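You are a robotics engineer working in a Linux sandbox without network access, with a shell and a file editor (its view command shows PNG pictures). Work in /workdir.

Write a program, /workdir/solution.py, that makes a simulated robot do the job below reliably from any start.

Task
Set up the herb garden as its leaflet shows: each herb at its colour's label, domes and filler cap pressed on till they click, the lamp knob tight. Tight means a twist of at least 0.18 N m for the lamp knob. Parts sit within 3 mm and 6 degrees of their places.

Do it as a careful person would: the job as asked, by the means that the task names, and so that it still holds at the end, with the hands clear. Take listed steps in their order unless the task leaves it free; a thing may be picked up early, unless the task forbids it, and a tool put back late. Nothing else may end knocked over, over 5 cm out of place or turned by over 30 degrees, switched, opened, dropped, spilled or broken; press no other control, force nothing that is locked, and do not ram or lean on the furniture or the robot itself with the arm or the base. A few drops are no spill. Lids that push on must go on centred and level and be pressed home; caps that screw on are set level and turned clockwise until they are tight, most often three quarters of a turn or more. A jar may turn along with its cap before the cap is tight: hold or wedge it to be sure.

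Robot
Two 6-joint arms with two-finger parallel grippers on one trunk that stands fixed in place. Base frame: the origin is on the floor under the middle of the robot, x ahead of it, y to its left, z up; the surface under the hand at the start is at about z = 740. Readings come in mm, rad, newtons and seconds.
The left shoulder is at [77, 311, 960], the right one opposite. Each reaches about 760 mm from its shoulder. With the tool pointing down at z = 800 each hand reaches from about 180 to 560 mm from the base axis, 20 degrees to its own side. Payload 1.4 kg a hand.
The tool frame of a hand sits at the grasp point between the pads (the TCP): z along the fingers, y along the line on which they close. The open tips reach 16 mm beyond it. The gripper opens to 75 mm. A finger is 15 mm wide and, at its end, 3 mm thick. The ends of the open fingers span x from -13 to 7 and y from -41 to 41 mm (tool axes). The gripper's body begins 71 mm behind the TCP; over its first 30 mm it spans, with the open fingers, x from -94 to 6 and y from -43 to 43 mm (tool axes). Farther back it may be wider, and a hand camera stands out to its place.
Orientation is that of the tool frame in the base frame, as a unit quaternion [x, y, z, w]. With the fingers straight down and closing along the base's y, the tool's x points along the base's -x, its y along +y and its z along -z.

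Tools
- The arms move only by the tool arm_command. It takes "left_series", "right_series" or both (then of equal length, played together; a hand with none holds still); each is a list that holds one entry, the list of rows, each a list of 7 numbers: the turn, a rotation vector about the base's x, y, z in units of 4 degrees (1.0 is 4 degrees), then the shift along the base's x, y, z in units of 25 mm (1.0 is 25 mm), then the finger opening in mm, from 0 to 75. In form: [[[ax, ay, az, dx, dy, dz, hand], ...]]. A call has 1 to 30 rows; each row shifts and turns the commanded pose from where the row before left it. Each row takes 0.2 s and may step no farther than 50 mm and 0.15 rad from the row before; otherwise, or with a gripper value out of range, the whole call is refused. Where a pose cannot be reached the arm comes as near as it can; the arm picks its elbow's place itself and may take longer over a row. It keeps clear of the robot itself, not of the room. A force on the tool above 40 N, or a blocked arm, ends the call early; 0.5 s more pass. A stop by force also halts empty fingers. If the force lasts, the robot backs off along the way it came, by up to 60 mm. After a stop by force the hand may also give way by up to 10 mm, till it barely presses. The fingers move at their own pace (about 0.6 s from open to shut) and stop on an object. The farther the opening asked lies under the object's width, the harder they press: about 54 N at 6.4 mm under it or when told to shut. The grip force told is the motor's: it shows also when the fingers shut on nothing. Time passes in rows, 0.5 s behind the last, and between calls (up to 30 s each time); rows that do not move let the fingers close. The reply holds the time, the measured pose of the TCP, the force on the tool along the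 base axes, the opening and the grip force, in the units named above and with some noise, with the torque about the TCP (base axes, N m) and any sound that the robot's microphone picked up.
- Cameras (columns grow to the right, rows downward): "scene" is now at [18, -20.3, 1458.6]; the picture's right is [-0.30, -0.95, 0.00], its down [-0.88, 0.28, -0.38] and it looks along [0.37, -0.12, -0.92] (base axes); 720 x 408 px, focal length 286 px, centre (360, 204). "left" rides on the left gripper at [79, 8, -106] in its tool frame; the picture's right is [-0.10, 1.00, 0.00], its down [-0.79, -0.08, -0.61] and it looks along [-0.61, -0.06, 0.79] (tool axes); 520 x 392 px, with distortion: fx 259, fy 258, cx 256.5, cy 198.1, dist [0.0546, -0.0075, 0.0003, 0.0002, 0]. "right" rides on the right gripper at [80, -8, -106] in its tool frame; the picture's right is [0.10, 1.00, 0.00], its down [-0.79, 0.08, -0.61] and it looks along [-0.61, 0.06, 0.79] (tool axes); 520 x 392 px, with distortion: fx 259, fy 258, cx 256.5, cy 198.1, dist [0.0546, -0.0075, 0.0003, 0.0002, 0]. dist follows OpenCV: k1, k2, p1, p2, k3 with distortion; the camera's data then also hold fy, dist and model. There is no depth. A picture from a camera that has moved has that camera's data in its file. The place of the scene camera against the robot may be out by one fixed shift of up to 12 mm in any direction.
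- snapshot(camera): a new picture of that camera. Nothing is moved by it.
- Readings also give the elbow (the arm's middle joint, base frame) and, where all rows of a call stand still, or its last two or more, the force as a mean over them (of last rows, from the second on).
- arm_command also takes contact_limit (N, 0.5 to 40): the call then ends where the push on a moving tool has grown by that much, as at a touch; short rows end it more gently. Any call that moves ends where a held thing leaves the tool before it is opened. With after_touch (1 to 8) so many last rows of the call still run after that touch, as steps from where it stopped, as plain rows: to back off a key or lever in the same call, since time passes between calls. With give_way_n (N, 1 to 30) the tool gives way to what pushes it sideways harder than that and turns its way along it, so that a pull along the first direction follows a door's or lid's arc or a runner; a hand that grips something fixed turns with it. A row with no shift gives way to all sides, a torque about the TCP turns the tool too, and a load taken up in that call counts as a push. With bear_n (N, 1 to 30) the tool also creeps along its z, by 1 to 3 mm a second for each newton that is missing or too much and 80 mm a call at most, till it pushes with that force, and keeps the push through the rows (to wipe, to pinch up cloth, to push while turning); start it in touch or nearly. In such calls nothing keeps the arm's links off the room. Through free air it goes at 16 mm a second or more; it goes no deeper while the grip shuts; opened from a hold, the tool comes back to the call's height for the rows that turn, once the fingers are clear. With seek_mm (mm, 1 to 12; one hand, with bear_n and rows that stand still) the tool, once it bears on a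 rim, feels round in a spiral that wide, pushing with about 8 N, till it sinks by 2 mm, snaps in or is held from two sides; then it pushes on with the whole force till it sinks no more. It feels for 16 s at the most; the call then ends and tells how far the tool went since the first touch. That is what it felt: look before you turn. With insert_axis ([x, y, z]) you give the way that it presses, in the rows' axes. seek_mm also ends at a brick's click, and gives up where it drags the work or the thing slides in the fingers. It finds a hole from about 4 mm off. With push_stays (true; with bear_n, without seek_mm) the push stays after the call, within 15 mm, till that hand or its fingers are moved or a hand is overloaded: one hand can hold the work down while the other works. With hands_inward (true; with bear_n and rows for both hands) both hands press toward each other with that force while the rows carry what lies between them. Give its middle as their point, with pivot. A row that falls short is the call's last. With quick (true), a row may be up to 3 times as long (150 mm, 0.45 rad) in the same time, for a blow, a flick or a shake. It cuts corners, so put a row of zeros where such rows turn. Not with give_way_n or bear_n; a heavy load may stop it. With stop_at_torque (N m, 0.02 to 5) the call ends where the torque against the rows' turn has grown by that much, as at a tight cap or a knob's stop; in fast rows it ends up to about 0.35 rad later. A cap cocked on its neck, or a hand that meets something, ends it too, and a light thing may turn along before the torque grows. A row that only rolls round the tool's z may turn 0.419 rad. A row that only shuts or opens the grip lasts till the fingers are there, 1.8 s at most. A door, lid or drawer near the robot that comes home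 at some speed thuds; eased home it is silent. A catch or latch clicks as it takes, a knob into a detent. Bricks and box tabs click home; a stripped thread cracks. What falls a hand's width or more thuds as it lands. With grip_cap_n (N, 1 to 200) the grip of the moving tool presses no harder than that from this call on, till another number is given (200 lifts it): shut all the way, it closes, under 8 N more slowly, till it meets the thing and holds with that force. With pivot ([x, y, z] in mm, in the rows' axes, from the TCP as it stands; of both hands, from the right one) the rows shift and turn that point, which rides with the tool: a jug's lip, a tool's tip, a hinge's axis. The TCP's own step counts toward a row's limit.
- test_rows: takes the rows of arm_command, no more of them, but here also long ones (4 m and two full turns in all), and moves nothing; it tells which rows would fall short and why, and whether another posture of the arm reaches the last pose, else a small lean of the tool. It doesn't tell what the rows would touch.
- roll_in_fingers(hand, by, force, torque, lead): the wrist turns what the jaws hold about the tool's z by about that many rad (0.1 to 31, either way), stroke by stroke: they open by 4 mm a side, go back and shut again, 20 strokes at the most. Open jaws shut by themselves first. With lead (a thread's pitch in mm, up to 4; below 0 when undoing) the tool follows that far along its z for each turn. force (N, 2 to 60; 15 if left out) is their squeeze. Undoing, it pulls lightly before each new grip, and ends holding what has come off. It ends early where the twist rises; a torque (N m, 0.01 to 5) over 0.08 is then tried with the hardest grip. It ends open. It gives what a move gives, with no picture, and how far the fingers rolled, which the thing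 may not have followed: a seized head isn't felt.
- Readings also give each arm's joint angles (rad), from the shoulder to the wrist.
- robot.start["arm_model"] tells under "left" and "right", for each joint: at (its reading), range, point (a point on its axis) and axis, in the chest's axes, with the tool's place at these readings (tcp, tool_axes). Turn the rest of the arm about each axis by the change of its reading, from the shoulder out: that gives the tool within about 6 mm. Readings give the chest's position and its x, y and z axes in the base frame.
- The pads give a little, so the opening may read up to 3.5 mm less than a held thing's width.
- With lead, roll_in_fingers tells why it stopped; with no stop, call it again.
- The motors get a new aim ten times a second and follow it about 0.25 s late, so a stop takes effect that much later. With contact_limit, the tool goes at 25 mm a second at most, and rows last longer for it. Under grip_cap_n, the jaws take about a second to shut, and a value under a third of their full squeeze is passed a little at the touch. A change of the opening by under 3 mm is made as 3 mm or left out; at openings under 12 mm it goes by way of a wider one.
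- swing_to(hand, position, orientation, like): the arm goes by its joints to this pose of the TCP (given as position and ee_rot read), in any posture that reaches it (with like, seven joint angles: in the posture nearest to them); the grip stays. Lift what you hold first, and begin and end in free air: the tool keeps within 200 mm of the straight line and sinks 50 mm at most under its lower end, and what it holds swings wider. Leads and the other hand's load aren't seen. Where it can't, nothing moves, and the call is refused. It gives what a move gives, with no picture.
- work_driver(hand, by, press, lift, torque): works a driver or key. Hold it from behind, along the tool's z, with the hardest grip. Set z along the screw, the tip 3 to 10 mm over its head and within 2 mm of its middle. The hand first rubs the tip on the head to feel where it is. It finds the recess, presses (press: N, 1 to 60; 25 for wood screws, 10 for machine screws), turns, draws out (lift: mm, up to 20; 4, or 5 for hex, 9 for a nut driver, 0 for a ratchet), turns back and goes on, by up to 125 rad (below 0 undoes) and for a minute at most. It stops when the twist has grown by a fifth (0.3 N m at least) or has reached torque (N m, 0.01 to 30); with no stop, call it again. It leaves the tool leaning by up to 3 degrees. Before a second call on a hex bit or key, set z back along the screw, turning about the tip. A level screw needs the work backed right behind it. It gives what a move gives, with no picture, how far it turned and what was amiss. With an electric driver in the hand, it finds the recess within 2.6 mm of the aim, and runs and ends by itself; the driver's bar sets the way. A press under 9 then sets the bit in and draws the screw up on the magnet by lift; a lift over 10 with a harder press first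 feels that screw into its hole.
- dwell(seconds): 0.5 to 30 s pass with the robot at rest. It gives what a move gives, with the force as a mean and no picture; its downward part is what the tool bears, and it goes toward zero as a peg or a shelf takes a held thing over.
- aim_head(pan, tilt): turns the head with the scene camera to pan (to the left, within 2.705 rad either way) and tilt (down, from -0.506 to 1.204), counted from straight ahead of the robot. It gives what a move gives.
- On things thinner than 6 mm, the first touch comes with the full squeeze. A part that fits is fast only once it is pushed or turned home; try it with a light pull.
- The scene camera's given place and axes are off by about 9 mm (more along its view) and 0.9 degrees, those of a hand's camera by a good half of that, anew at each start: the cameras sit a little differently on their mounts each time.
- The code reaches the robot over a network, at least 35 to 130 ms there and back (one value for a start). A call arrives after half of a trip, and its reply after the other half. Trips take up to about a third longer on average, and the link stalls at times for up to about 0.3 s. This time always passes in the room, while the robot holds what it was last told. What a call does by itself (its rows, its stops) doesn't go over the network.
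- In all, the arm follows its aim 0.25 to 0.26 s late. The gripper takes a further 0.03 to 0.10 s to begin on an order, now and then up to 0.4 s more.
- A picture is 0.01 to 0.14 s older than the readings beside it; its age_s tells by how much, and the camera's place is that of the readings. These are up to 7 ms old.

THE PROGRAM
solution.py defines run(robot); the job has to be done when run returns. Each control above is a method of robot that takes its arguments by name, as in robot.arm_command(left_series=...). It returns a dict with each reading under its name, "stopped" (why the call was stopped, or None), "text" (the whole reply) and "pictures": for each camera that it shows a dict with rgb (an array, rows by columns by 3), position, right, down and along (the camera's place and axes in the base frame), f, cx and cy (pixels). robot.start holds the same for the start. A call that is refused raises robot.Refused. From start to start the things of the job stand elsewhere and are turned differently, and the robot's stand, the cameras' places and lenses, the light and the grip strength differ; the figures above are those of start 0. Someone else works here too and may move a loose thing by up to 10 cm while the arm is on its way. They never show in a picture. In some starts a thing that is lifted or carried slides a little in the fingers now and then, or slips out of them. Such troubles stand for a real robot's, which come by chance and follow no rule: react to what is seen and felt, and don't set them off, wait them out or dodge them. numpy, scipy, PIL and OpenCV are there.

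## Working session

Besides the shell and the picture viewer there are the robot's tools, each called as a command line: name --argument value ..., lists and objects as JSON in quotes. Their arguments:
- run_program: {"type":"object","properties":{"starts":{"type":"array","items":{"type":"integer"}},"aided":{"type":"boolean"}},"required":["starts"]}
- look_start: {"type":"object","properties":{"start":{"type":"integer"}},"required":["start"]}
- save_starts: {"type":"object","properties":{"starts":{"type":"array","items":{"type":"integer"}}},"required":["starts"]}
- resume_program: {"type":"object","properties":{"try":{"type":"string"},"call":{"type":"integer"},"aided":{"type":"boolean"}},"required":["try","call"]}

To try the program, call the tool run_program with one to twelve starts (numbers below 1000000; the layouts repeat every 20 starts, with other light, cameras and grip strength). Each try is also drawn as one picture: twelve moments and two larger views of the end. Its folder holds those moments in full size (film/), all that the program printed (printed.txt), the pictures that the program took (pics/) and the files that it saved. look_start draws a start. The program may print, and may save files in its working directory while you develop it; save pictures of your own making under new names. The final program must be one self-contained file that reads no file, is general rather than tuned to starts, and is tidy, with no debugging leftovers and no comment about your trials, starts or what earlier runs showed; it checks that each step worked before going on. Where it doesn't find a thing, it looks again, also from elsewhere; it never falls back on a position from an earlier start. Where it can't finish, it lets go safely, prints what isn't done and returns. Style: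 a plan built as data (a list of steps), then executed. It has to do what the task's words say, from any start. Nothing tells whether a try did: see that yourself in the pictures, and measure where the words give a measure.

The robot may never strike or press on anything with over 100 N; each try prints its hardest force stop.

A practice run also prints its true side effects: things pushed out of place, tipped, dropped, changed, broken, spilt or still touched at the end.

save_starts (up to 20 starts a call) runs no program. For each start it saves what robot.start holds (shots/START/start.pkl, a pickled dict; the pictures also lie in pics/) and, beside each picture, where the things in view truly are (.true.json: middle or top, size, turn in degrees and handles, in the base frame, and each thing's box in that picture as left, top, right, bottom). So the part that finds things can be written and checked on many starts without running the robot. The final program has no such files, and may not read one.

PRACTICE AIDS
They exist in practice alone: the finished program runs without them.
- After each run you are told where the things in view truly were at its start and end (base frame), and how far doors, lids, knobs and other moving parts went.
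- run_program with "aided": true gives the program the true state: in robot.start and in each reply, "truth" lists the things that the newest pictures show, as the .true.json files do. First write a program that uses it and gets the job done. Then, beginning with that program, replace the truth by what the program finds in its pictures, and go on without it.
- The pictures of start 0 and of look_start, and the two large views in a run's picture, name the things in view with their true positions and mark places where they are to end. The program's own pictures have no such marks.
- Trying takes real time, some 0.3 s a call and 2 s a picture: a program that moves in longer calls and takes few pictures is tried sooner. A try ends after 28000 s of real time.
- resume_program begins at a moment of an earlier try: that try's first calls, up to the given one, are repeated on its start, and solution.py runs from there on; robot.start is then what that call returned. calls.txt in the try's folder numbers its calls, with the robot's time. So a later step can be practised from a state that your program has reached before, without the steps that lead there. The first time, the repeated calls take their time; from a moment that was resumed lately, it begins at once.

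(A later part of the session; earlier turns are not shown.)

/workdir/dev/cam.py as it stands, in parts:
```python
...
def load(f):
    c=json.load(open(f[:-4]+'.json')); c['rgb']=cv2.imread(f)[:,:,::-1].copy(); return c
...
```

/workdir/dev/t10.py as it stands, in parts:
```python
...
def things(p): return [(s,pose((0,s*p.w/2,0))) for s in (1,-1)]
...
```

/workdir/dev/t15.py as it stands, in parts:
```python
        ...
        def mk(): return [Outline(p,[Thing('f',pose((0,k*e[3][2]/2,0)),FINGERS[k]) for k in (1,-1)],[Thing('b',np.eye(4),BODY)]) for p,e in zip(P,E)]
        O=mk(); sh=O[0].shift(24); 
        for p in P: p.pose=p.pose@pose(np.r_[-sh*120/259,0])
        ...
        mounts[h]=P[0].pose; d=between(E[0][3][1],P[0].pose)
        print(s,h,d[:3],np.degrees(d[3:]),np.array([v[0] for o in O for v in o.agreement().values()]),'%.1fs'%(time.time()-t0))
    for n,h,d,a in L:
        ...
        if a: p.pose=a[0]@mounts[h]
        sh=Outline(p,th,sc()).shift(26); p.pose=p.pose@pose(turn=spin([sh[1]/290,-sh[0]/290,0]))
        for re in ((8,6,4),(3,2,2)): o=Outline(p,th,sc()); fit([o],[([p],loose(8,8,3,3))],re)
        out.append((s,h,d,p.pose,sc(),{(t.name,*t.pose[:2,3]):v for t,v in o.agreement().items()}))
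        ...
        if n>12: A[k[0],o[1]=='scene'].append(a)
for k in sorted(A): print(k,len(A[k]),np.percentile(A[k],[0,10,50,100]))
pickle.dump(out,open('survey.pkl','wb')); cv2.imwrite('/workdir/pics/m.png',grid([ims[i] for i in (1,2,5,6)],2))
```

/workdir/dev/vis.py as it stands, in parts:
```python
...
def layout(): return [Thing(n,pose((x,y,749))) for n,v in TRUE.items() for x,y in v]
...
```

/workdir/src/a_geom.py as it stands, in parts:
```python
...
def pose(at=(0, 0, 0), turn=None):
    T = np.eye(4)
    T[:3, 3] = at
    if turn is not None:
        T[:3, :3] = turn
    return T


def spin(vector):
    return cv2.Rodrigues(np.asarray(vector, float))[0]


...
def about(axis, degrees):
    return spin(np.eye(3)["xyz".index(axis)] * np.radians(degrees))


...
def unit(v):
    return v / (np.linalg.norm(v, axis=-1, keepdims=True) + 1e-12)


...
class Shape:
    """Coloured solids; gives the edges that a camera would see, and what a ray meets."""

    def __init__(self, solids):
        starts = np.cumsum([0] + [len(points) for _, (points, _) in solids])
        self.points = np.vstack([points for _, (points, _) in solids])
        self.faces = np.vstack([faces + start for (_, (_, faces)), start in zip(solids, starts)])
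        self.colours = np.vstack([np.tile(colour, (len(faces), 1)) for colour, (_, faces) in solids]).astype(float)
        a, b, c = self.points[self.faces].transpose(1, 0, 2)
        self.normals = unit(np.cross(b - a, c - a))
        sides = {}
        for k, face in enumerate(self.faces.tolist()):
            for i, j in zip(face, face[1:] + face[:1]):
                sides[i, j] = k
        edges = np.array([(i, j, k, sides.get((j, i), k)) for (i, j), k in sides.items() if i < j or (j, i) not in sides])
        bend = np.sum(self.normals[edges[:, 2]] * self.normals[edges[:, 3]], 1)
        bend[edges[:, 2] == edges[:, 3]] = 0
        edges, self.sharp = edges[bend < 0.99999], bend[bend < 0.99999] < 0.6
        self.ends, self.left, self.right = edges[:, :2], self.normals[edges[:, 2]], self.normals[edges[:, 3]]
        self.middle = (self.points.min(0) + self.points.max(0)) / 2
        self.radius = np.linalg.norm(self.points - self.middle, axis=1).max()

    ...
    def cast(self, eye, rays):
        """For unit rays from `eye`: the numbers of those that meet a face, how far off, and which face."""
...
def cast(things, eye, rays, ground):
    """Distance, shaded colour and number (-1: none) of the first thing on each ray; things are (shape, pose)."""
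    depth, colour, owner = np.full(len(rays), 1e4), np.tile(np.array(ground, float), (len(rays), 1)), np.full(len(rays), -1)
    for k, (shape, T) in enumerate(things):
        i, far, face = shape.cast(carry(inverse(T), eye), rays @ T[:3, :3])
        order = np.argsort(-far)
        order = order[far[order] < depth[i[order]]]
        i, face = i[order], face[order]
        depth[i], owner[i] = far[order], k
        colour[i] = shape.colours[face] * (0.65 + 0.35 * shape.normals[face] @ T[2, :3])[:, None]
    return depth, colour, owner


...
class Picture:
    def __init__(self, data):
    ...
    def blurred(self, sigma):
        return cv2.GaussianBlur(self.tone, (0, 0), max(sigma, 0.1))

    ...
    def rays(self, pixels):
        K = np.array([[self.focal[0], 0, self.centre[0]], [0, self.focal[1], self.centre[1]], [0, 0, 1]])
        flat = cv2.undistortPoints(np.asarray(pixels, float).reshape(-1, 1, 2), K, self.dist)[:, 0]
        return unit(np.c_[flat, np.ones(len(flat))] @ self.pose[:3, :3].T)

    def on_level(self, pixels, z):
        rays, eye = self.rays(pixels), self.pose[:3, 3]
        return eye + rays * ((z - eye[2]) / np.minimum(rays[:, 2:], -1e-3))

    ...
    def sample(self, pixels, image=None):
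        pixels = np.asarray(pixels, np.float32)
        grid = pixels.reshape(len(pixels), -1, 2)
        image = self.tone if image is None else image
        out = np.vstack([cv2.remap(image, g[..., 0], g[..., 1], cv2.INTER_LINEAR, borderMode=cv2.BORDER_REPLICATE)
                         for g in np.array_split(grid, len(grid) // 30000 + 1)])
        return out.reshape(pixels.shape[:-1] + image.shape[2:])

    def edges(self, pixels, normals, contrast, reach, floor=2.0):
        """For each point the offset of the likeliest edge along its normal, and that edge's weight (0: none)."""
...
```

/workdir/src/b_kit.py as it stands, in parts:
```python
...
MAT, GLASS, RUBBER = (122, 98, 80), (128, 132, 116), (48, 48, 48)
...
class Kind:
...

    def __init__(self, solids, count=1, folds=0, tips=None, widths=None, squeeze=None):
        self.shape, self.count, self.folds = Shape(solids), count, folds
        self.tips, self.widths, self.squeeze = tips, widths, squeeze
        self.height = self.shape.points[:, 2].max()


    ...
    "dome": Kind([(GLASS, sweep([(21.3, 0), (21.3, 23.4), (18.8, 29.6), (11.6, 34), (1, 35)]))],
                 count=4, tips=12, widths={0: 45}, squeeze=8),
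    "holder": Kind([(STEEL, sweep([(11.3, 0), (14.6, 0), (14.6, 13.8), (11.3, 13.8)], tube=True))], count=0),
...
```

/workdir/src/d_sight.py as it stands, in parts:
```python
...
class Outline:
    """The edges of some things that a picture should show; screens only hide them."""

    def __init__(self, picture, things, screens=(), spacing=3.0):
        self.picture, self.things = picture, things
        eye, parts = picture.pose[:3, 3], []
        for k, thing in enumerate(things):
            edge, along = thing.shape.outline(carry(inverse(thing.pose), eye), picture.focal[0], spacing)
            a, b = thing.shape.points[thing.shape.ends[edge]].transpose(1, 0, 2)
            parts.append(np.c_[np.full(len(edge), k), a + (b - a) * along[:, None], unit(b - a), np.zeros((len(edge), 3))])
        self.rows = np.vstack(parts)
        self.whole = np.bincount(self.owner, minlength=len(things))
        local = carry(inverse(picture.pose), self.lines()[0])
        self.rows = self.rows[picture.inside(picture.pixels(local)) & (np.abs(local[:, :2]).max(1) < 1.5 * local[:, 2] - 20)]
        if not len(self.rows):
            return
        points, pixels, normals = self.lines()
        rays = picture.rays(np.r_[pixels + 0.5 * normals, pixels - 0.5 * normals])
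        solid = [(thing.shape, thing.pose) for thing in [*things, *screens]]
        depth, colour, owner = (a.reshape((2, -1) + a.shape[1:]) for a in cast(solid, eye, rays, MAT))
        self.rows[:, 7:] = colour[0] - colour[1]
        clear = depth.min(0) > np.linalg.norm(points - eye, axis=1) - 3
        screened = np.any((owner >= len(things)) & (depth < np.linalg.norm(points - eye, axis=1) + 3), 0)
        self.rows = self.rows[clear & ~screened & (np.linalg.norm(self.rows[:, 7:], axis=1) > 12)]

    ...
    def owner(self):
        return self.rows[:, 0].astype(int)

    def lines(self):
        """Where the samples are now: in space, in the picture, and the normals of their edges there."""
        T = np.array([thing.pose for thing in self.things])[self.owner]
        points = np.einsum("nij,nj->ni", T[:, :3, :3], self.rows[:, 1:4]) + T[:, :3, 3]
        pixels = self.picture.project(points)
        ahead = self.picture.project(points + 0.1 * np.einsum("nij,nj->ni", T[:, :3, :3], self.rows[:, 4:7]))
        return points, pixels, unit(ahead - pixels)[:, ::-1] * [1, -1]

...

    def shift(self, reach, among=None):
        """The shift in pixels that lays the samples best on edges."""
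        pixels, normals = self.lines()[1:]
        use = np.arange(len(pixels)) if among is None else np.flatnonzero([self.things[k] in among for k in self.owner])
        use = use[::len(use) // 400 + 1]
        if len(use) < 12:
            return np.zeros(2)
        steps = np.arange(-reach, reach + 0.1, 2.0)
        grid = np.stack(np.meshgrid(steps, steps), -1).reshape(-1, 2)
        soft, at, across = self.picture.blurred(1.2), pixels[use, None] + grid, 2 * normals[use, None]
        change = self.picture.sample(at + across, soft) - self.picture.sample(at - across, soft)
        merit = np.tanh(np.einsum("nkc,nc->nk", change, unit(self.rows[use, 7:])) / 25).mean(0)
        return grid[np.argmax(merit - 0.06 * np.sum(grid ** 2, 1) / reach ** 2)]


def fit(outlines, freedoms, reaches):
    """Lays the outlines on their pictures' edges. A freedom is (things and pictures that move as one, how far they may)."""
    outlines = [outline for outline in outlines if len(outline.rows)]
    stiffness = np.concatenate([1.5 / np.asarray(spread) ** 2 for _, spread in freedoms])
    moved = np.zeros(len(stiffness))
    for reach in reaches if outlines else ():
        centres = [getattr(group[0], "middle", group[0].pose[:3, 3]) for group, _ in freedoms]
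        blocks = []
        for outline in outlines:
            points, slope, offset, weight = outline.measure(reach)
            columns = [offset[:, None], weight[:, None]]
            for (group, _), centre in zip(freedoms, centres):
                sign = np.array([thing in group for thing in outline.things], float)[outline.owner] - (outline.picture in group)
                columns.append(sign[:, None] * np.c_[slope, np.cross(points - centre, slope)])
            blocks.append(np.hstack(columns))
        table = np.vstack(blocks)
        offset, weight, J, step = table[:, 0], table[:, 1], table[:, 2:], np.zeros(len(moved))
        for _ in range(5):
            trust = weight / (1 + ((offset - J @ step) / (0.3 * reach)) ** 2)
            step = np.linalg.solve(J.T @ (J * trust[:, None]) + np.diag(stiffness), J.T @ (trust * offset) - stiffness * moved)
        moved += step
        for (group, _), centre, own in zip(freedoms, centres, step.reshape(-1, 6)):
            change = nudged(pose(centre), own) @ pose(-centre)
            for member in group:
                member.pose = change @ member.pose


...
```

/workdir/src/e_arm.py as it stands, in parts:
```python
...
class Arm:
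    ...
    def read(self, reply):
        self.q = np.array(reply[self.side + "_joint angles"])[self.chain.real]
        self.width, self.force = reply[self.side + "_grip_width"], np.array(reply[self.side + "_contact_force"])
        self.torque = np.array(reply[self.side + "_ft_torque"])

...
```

View /workdir/pics/m.png

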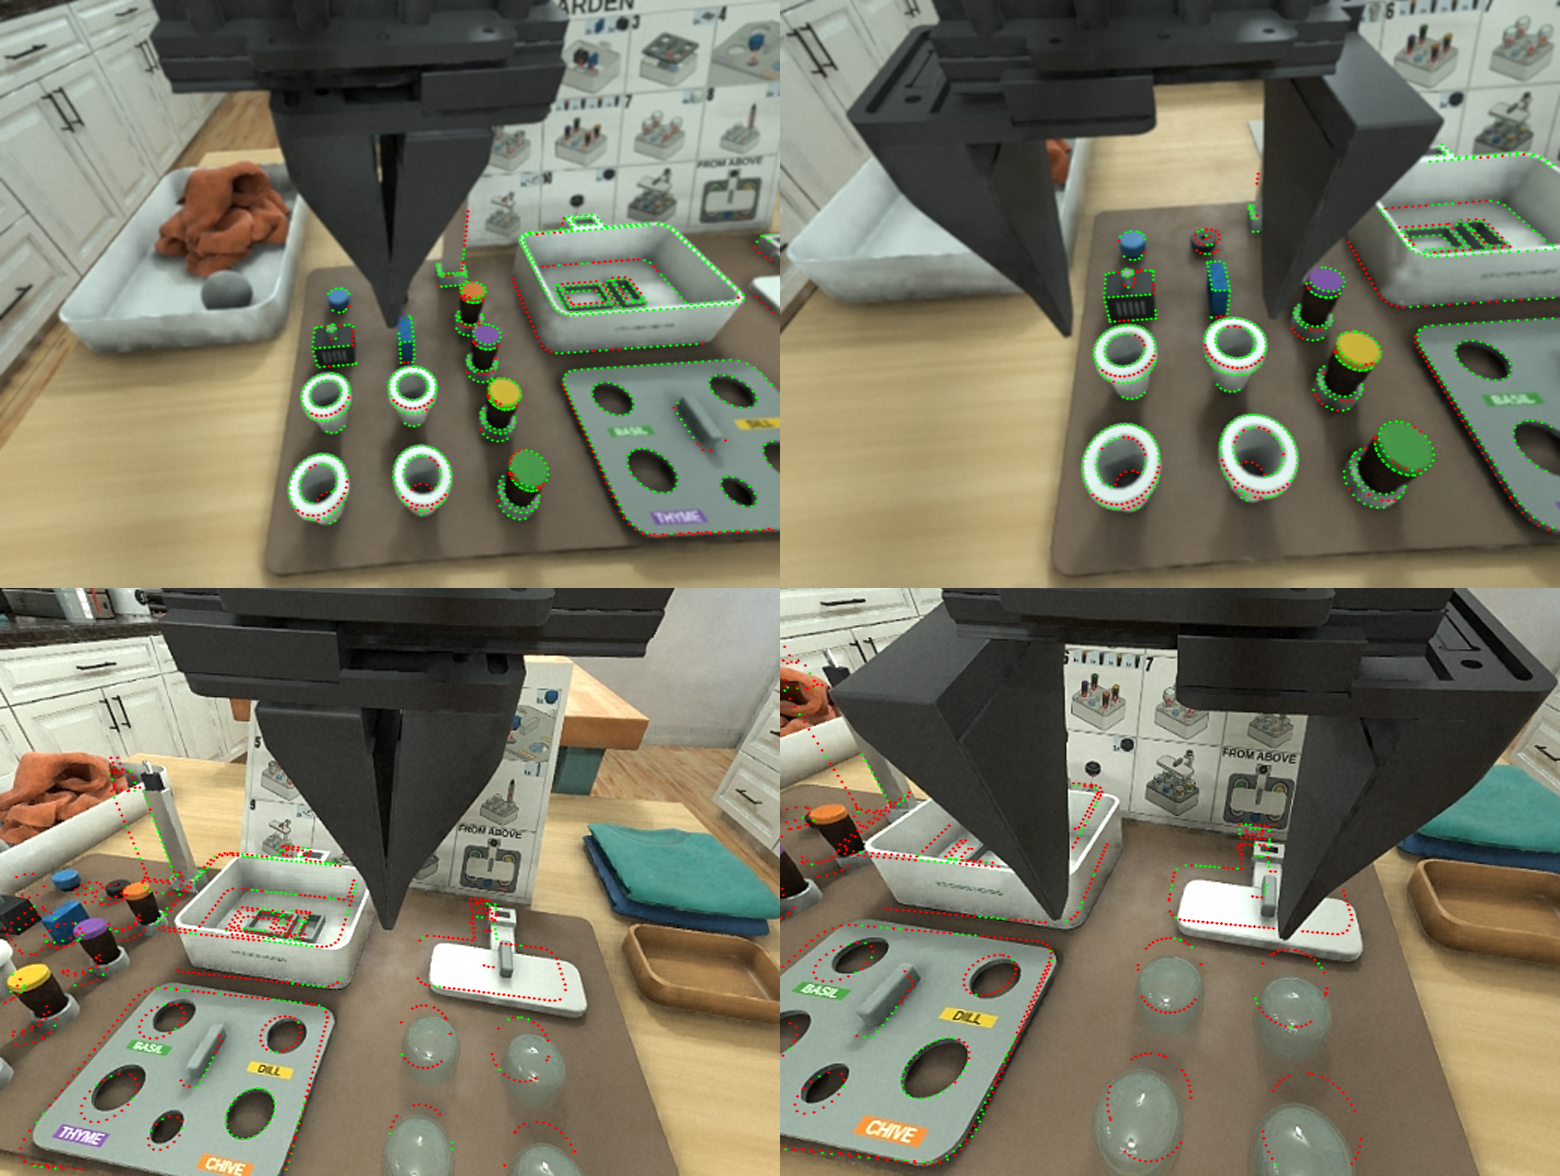

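```bash
cd /workdir; python - <<'E'
s=open('src/d_sight.py').read()
a=s.index("    def shift(self"); b=s.index("def fit(")
s=s[:a]+'''    def shift(self, reach, rolls=(0,), among=None):
        """The shift (pixels) and the roll of the picture (degrees) that lay the samples best on edges."""
        pixels, normals = self.lines()[1:] if len(self.rows) else (np.zeros((0, 2)),) * 2
        use = np.flatnonzero([among is None or self.things[k] in among for k in self.owner])
        use = use[::len(use) // 300 + 1]
        if len(use) < 12:
            return np.zeros(2), 0
        steps = np.arange(-reach, reach + 0.1, 2.0)
        grid = np.stack(np.meshgrid(steps, steps), -1).reshape(-1, 2)
        soft, across, centre, merits = self.picture.blurred(1.2), 2 * normals[use, None], self.picture.centre, []
        for roll in rolls:
            at = ((pixels[use] - centre) @ about("z", roll)[:2, :2] + centre)[:, None] + grid
            change = self.picture.sample(at + across, soft) - self.picture.sample(at - across, soft)
            merit = np.tanh(np.einsum("nkc,nc->nk", change, unit(self.rows[use, 7:])) / 25).mean(0)
            merits.append(merit - 0.06 * np.sum(grid ** 2, 1) / reach ** 2)
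        roll, place = np.unravel_index(np.argmax(merits), np.shape(merits))
        return grid[place], rolls[roll]


'''+s[b:]
s=s.replace("def __init__(self, picture, things, screens=(), spacing=3.0):","def __init__(self, picture, things, screens=(), placed=False):")
s=s.replace("picture.focal[0], spacing)","picture.focal[0], 2.5)")
s=s.replace('''        self.rows[:, 7:] = colour[0] - colour[1]
''','''        if placed:
            beyond = picture.sample(np.stack([pixels + 3.5 * normals, pixels - 3.5 * normals]))
            colour = np.where(owner[..., None] < 0, beyond, colour)
        self.rows[:, 7:] = colour[0] - colour[1]
''')
s=s.replace('''"""The edges of some things that a picture should show; screens only hide them."""''','''"""The edges of some things that a picture should show; screens only hide them. Once the things are nearly
    placed, the colour behind them is taken from the picture."""''')
s=s.replace("        self.whole = np.bincount(self.owner, minlength=len(things))\n","")
open('src/d_sight.py','w').write(s)
s=open('src/a_geom.py').read()
s=s.replace("def __init__(self, solids):","def __init__(self, solids, shade=0.35):").replace("        starts = np.cumsum(","        self.shade = shade\n        starts = np.cumsum(")
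s=s.replace("(0.65 + 0.35 * shape.normals[face] @ T[2, :3])[:, None]","(1 - shape.shade * (1 - shape.normals[face] @ T[2, :3]))[:, None]")
open('src/a_geom.py','w').write(s)
s=open('src/b_kit.py').read()
s=s.replace("squeeze=None):\n        self.shape, self.count, self.folds = Shape(solids), count, folds","squeeze=None, shade=0.35):\n        self.shape, self.count, self.folds = Shape(solids, shade), count, folds").replace("widths={0: 45}, squeeze=8)","widths={0: 45}, squeeze=8, shade=0.1)")
open('src/b_kit.py','w').write(s)
s=open('dev/t15.py').read()
s=s.replace("O[0].shift(24)","O[0].shift(24)[0]").replace("sh=Outline(p,th,sc()).shift(26); p.pose=p.pose@pose(turn=spin([sh[1]/290,-sh[0]/290,0]))","sh,ro=Outline(p,th,sc()).shift(30,np.arange(-8,9,2)); p.pose=p.pose@pose(turn=about('z',ro)@spin([sh[1]/290,-sh[0]/290,0]))").replace("o=Outline(p,th,sc());","o=Outline(p,th,sc(),re[0]<4);").replace("        print(s,h,d[:3]","        if 0: print(s,h,d[:3]").replace("for k in sorted(A): print(k,len(A[k]),np.percentile(A[k],[0,10,50,100]))","print([(k[0],np.percentile(A[k],[0,10,50]).round(2).tolist()) for k in sorted(A) if not k[1]])")
open('dev/t15.py','w').write(s)
E
cat > dev/t16.py <<'E'
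from vis import *
import collections
out=pickle.load(open('survey.pkl','rb')); C=collections.defaultdict(list)
for s,h,d,T,sc,ag in out:
    if h=='scene': continue
    p=Picture(d); p.pose=T; th=layout()
    u,v=np.meshgrid(np.arange(0,520,2.),np.arange(0,392,2.)); px=np.c_[u.ravel(),v.ravel()]
    dep,col,own=cast([(t.shape,t.pose) for t in th+sc],T[:3,3],p.rays(px),MAT)
    X=p.on_level(px,749); mat=(own<0)&(np.abs(X[:,0]-491)<160)&(np.abs(X[:,1]+40)<340)
    seen=p.sample(px); m=np.median(seen[mat],0); C['mat0'].append(m[None]); seen=seen*MAT/m
    C['mat'].append(seen[mat])
    g=col.reshape(u.shape+(3,)).astype(np.float32); flat=(np.abs(cv2.dilate(g,np.ones((3,3)))-cv2.erode(g,np.ones((3,3)))).max(2)<14).ravel()
    for k,t in enumerate(th):
        m=(own==k)&flat
        for c in np.unique(t.shape.colours,axis=0):
            r=col[m]/c; mm=(np.ptp(r,axis=1)<1e-3)&(r[:,0]<1.01)&(r[:,0]>0.6)
            for nm,sel in (('top',mm&(r[:,0]>0.9)),('side',mm&(r[:,0]<0.9))):
                if sel.sum(): C[t.name,tuple(c.astype(int).tolist()),nm].append(seen[m][sel])
for k,v in C.items():
    v=np.vstack(v); L=v.mean(1); ch=v/L[:,None]
    if len(v)>30: print(k,np.median(v,0).round(),'L',np.percentile(L,[5,25,75,95]).round(),'sd',(1.48*np.median(np.abs(ch-np.median(ch,0)),0)).round(3))
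E
cd dev; export OMP_NUM_THREADS=1; python t15.py; python t16.py
```

```text
0.24
[('basil', [0.8, 0.82, 0.89]), ('basket', [0.6, 0.73, 0.78]), ('cap', [0.71, 0.74, 0.87]), ('chive', [0.77, 0.84, 0.96]), ('deck', [0.85, 0.88, 0.93]), ('dill', [0.88, 0.92, 0.96]), ('dome', [0.0, 0.02, 0.38]), ('filter', [0.88, 0.91, 0.98]), ('holder', [0.52, 0.71, 0.85]), ('knob', [0.19, 0.31, 0.51]), ('lamp', [0.44, 0.73, 0.89]), ('mast', [0.75, 0.79, 0.87]), ('pump', [0.81, 0.85, 0.93]), ('stand', [0.29, 0.47, 0.76]), ('tank', [0.72, 0.76, 0.83]), ('thyme', [0.76, 0.84, 0.91])]
mat0 [129. 113.  93.] L [105. 109. 115. 124.] sd [0.02 0.01 0.02]
mat [122.  98.  80.] L [ 51.  88. 107. 120.] sd [0.02 0.01 0.02]
('deck', (60, 48, 40), 'top') [60. 49. 40.] L [20. 37. 68. 84.] sd [0.02 0.01 0.02]
('deck', (135, 146, 138), 'top') [153. 153. 143.] L [120. 142. 157. 171.] sd [0.01 0.01 0.01]
('deck', (135, 146, 138), 'side') [60. 62. 57.] L [47. 54. 69. 88.] sd [0.01 0.01 0.01]
('tank', (225, 228, 218), 'top') [164. 157. 146.] L [116. 140. 182. 221.] sd [0.01 0.   0.01]
('tank', (225, 228, 218), 'side') [152. 145. 134.] L [ 89. 122. 163. 188.] sd [0.01 0.01 0.01]
('pump', (50, 50, 48), 'top') [70. 68. 66.] L [48. 55. 73. 80.] sd [0.01 0.01 0.01]
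('pump', (50, 50, 48), 'side') [33. 31. 28.] L [19. 24. 43. 66.] sd [0.03 0.02 0.02]
('pump', (135, 146, 138), 'side') [79. 80. 75.] L [65. 70. 85. 93.] sd [0.01 0.01 0.01]
('filter', (25, 90, 150), 'top') [ 50. 111. 160.] L [ 99. 103. 110. 115.] sd [0.02 0.01 0.02]
('filter', (25, 90, 150), 'side') [17. 43. 64.] L [33. 38. 47. 54.] sd [0.04 0.01 0.04]
('cap', (60, 125, 180), 'top') [101. 148. 187.] L [120. 126. 150. 154.] sd [0.04 0.01 0.03]
('cap', (60, 125, 180), 'side') [28. 50. 69.] L [36. 45. 54. 58.] sd [0.05 0.01 0.05]
('mast', (225, 228, 218), 'side') [125. 105.  91.] L [ 85.  99. 119. 150.] sd [0.04 0.01 0.04]
('stand', (185, 185, 175), 'side') [104. 100.  93.] L [ 84.  91. 106. 118.] sd [0.01 0.   0.01]
('lamp', (225, 228, 218), 'top') [229. 218. 206.] L [193. 204. 232. 245.] sd [0.01 0.   0.01]
('lamp', (225, 228, 218), 'side') [93. 84. 74.] L [ 60.  76.  92. 108.] sd [0.02 0.01 0.02]
('basket', (225, 228, 218), 'top') [257. 247. 238.] L [133. 240. 253. 259.] sd [0.01 0.01 0.01]
('basket', (225, 228, 218), 'side') [118. 111. 103.] L [ 61.  95. 129. 172.] sd [0.02 0.01 0.01]
('basil', (45, 28, 18), 'side') [27. 18. 12.] L [11. 16. 21. 25.] sd [0.05 0.02 0.04]
('basil', (55, 135, 40), 'top') [ 84. 153.  72.] L [ 99. 102. 105. 108.] sd [0.01 0.02 0.01]
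('dill', (45, 28, 18), 'side') [25. 17. 11.] L [11. 15. 20. 23.] sd [0.05 0.02 0.04]
('dill', (215, 175, 40), 'top') [234. 185.  57.] L [153. 157. 161. 164.] sd [0.01 0.01 0.01]
('thyme', (45, 28, 18), 'side') [25. 17. 11.] L [10. 15. 20. 24.] sd [0.05 0.02 0.04]
('thyme', (130, 65, 150), 'top') [144.  91. 163.] L [126. 131. 134. 136.] sd [0.01 0.01 0.01]
('chive', (45, 28, 18), 'side') [24. 16. 11.] L [10. 14. 19. 23.] sd [0.05 0.02 0.05]
('chive', (225, 120, 40), 'top') [234. 126.  59.] L [129. 136. 143. 147.] sd [0.02 0.01 0.02]
('holder', (185, 185, 175), 'side') [80. 76. 70.] L [ 50.  63.  87. 109.] sd [0.01 0.01 0.01]
('tank', (135, 146, 138), 'side') [58. 59. 55.] L [42. 50. 67. 77.] sd [0.01 0.01 0.01]
('knob', (50, 50, 48), 'top') [97. 92. 88.] L [ 37.  59.  97. 102.] sd [0.02 0.01 0.01]
('knob', (50, 50, 48), 'side') [24. 22. 21.] L [17. 20. 26. 32.] sd [0.06 0.02 0.06]
('mast', (50, 50, 48), 'side') [39. 37. 36.] L [33. 35. 39. 44.] sd [0.01 0.01 0.01]
('lamp', (135, 146, 138), 'side') [79. 79. 72.] L [64. 71. 82. 92.] sd [0.01 0.01 0.01]
('dome', (128, 132, 116), 'top') [130. 129. 115.] L [109. 119. 130. 149.] sd [0.02 0.01 0.01]
('lamp', (135, 146, 138), 'top') [163. 162. 155.] L [148. 156. 164. 168.] sd [0.01 0.   0.01]
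```

```bash
cd /workdir; ls; ls src dev; wc -l src/*.py; cat src/a_geom.py
```

```text
dev
pics
runs
shots
solution.py
src
start0
tab.py
dev:
__pycache__
ba.py
ba1.pkl
ba2.pkl
base.py
cam.py
crop.py
fing.pkl
kin.py
kitp.py
mont.py
survey.pkl
t1.py
t10.py
t11.py
t12.py
t13.py
t14.py
t15.py
t16.py
t2.py
t3.py
t4.py
t5.py
t6.py
t7.py
t8.py
t9.py
vis.py

src:
__pycache__
a_geom.py
b_kit.py
c_chain.py
d_sight.py
e_arm.py
  237 src/a_geom.py
   95 src/b_kit.py
   53 src/c_chain.py
  187 src/d_sight.py
   97 src/e_arm.py
  669 total
import functools

import cv2
import numpy as np
from scipy.spatial import ConvexHull
from scipy.spatial.transform import Rotation

# ---------------------------------------------------------------- poses (4 x 4, mm)

UP = np.array([0.0, 0.0, 1.0])


def pose(at=(0, 0, 0), turn=None):
    T = np.eye(4)
    T[:3, 3] = at
    if turn is not None:
        T[:3, :3] = turn
    return T


def spin(vector):
    return cv2.Rodrigues(np.asarray(vector, float))[0]


def spin_of(turn):
    return Rotation.from_matrix(turn[:3, :3]).as_rotvec()


def about(axis, degrees):
    return spin(np.eye(3)["xyz".index(axis)] * np.radians(degrees))


def inverse(T):
    return pose(-T[:3, :3].T @ T[:3, 3], T[:3, :3].T)


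def carry(T, points):
    return np.asarray(points, float) @ T[:3, :3].T + T[:3, 3]


def nudged(T, step):
    """T shifted by step[:3] and turned about its own origin by step[3:], in the outer axes."""
    return pose(T[:3, 3] + step[:3], spin(step[3:]) @ T[:3, :3])


def between(A, B):
    """The step that nudges A to B."""
    return np.r_[B[:3, 3] - A[:3, 3], spin_of(B[:3, :3] @ A[:3, :3].T)]


def unit(v):
    return v / (np.linalg.norm(v, axis=-1, keepdims=True) + 1e-12)


# ---------------------------------------------------------------- shapes

def ring(radius, z, half=(0, 0), at=(0, 0), n=10):
    """The line at `radius` round a rectangle of `half` sides: a circle, a rounded or (n = 0) a sharp rectangle."""
    points = []
    for k, sign in enumerate(np.array([(1, 1), (-1, 1), (-1, -1), (1, -1)])):
        if n == 0:
            points.append(sign * (np.array(half) + radius))
            continue
        for a in (k + np.arange(n + any(half)) / n) * np.pi / 2:
            points.append(sign * half + radius * np.array([np.cos(a), np.sin(a)]))
    return np.c_[np.array(points) + at, np.full(len(points), float(z))]


def sweep(profile, half=(0, 0), at=(0, 0), n=10, tube=False):
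    """A solid from rings (radius, z), listed from the bottom out, up and in again."""
    rings = [ring(r, z, half, at, n) for r, z in profile]
    m, count = len(rings[0]), len(rings)
    faces = []
    for k in range(count if tube else count - 1):
        a, b = k * m, (k + 1) % count * m
        for i in range(m):
            j = (i + 1) % m
            faces += [(a + i, a + j, b + j), (a + i, b + j, b + i)]
    if not tube:
        top = (count - 1) * m
        for i in range(1, m - 1):
            faces += [(0, i + 1, i), (top, top + i, top + i + 1)]
    return np.vstack(rings), np.array(faces)


def block(half, low, high, at=(0, 0)):
    return sweep([(0, low), (0, high)], half, at, 0)


def frame(half, wall, low, high, at=(0, 0)):
    return sweep([(0, low), (wall, low), (wall, high), (0, high)], half, at, 0, True)


def hull(points):
    points = np.array(points, float)
    h = ConvexHull(points, qhull_options="QJ")
    faces = h.simplices.copy()
    a, b, c = points[faces].transpose(1, 0, 2)
    flip = np.sum(np.cross(b - a, c - a) * h.equations[:, :3], 1) < 0
    faces[flip] = faces[flip, ::-1]
    return points, faces


def patch(line):
    """A flat mark that looks up: a label, or the mouth of a hole."""
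    return line + 0.02 * UP, np.array([(0, i, i + 1) for i in range(1, len(line) - 1)])


class Shape:
    """Coloured solids; gives the edges that a camera would see, and what a ray meets."""

    def __init__(self, solids, shade=0.35):
        self.shade = shade
        starts = np.cumsum([0] + [len(points) for _, (points, _) in solids])
        self.points = np.vstack([points for _, (points, _) in solids])
        self.faces = np.vstack([faces + start for (_, (_, faces)), start in zip(solids, starts)])
        self.colours = np.vstack([np.tile(colour, (len(faces), 1)) for colour, (_, faces) in solids]).astype(float)
        a, b, c = self.points[self.faces].transpose(1, 0, 2)
        self.normals = unit(np.cross(b - a, c - a))
        sides = {}
        for k, face in enumerate(self.faces.tolist()):
            for i, j in zip(face, face[1:] + face[:1]):
                sides[i, j] = k
        edges = np.array([(i, j, k, sides.get((j, i), k)) for (i, j), k in sides.items() if i < j or (j, i) not in sides])
        bend = np.sum(self.normals[edges[:, 2]] * self.normals[edges[:, 3]], 1)
        bend[edges[:, 2] == edges[:, 3]] = 0
        edges, self.sharp = edges[bend < 0.99999], bend[bend < 0.99999] < 0.6
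        self.ends, self.left, self.right = edges[:, :2], self.normals[edges[:, 2]], self.normals[edges[:, 3]]
        self.middle = (self.points.min(0) + self.points.max(0)) / 2
        self.radius = np.linalg.norm(self.points - self.middle, axis=1).max()

    def outline(self, eye, focal, spacing):
        """Edge numbers and places along them, about `spacing` pixels apart, seen from `eye`."""
        a, b = self.points[self.ends].transpose(1, 0, 2)
        sight = eye - (a + b) / 2
        distance = np.maximum(np.linalg.norm(sight, axis=1), 30)
        left, right = np.sum(self.left * sight, 1) > 0, np.sum(self.right * sight, 1) > 0
        seen = np.flatnonzero((left != right) | (self.sharp & left & right))
        length = np.linalg.norm(np.cross((b - a)[seen], unit(sight[seen])), axis=1) * focal / distance[seen]
        total = np.r_[0, np.cumsum(length)]
        marks = np.arange(spacing / 2, total[-1], spacing)
        k = np.searchsorted(total, marks) - 1
        return seen[k], (marks - total[k]) / length[k]

    def cast(self, eye, rays):
        """For unit rays from `eye`: the numbers of those that meet a face, how far off, and which face."""
        towards = self.middle - eye
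        near = np.flatnonzero(towards @ towards - np.maximum(rays @ towards, 0) ** 2 < self.radius ** 2)
        front = np.flatnonzero(np.sum((self.points[self.faces[:, 0]] - eye) * self.normals, 1) < 0)
        if not len(near) or not len(front):
            return near[:0], near[:0], near[:0]
        a, b, c = (self.points[self.faces[front]] - eye).transpose(1, 0, 2)
        u, v, w = (rays[near] @ np.cross(p, q).T for p, q in ((b, a), (c, b), (a, c)))
        i, j = np.nonzero((u >= 0) & (v >= 0) & (w >= 0))
        return near[i], np.sum(a * np.cross(c, b), 1)[j] / (u[i, j] + v[i, j] + w[i, j] + 1e-9), front[j]


def cast(things, eye, rays, ground):
    """Distance, shaded colour and number (-1: none) of the first thing on each ray; things are (shape, pose)."""
    depth, colour, owner = np.full(len(rays), 1e4), np.tile(np.array(ground, float), (len(rays), 1)), np.full(len(rays), -1)
    for k, (shape, T) in enumerate(things):
        i, far, face = shape.cast(carry(inverse(T), eye), rays @ T[:3, :3])
        order = np.argsort(-far)
        order = order[far[order] < depth[i[order]]]
        i, face = i[order], face[order]
        depth[i], owner[i] = far[order], k
        colour[i] = shape.colours[face] * (1 - shape.shade * (1 - shape.normals[face] @ T[2, :3]))[:, None]
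    return depth, colour, owner


# ---------------------------------------------------------------- pictures

class Picture:
    def __init__(self, data):
        self.rgb = np.asarray(data["rgb"])
        self.height, self.width = self.rgb.shape[:2]
        self.focal = np.array([data["f"], data.get("fy", data["f"])], float)
        self.centre = np.array([data["cx"], data["cy"]], float) - 0.5 * ("dist" not in data)
        self.dist = np.array(data.get("dist", np.zeros(5)), float)
        axes = np.array([data["right"], data["down"], data["along"]], float).T
        self.told = pose(data["position"], Rotation.from_matrix(axes).as_matrix())
        self.pose = self.told
        tone = cv2.GaussianBlur(self.rgb.astype(np.float32), (0, 0), 0.6)
        self.tone = tone * np.float32(230 / max(np.percentile(tone.mean(2), 97), 120))

    def blurred(self, sigma):
        return cv2.GaussianBlur(self.tone, (0, 0), max(sigma, 0.1))

    def pixels(self, local):
        """Pixels of points given in the camera's frame."""
        flat = local[..., :2] / np.maximum(local[..., 2:], 1e-3)
        r2 = np.minimum(np.sum(flat ** 2, -1, keepdims=True), 3)
        k1, k2, p1, p2, k3 = self.dist
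        x, y = flat[..., :1], flat[..., 1:]
        skew = np.concatenate([2 * p1 * x * y + p2 * (r2 + 2 * x * x), p1 * (r2 + 2 * y * y) + 2 * p2 * x * y], -1)
        return (flat * (1 + r2 * (k1 + r2 * (k2 + r2 * k3))) + skew) * self.focal + self.centre

    def project(self, points):
        return self.pixels(carry(inverse(self.pose), points))

    def rays(self, pixels):
        K = np.array([[self.focal[0], 0, self.centre[0]], [0, self.focal[1], self.centre[1]], [0, 0, 1]])
        flat = cv2.undistortPoints(np.asarray(pixels, float).reshape(-1, 1, 2), K, self.dist)[:, 0]
        return unit(np.c_[flat, np.ones(len(flat))] @ self.pose[:3, :3].T)

    def on_level(self, pixels, z):
        rays, eye = self.rays(pixels), self.pose[:3, 3]
        return eye + rays * ((z - eye[2]) / np.minimum(rays[:, 2:], -1e-3))

    def inside(self, pixels, border=3):
        return np.all((pixels > border) & (pixels < [self.width - 1 - border, self.height - 1 - border]), -1)

    def sample(self, pixels, image=None):
        pixels = np.asarray(pixels, np.float32)
        grid = pixels.reshape(len(pixels), -1, 2)
        image = self.tone if image is None else image
        out = np.vstack([cv2.remap(image, g[..., 0], g[..., 1], cv2.INTER_LINEAR, borderMode=cv2.BORDER_REPLICATE)
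                         for g in np.array_split(grid, len(grid) // 30000 + 1)])
        return out.reshape(pixels.shape[:-1] + image.shape[2:])

    def edges(self, pixels, normals, contrast, reach, floor=2.0):
        """For each point the offset of the likeliest edge along its normal, and that edge's weight (0: none)."""
        steps = np.arange(-reach - 1, reach + 1.01, 0.5)
        line = pixels[:, None] + steps[:, None] * normals[:, None]
        side = 1.2 * normals[:, None, ::-1] * [1, -1]
        colour = (self.sample(line - side) + self.sample(line) + self.sample(line + side)) / 3
        change = colour[:, 2:] - colour[:, :-2]
        known = np.linalg.norm(contrast, axis=1, keepdims=True) > 12
        slope = np.where(known, np.einsum("nkc,nc->nk", change, unit(contrast)), np.linalg.norm(change, axis=2)) / 3 ** 0.5
        before, at, after, steps = slope[:, :-2], slope[:, 1:-1], slope[:, 2:], steps[2:-2]
        peak = (at >= before) & (at > after) & (at > floor)
        merit = peak * np.sqrt(np.abs(at)) * np.exp(-0.5 * (steps / (0.6 * reach)) ** 2)
        row, k = np.arange(len(pixels)), merit.argmax(1)
        before, at, after = before[row, k], at[row, k], after[row, k]
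        offset = steps[k] + 0.25 * (after - before) / np.maximum(2 * at - before - after, 1e-6)
        found = peak[row, k]
        return np.where(found, offset, 0), found * np.where(known[:, 0], 1, 0.3) * at ** 2 / (at ** 2 + (2.5 * floor) ** 2)
```

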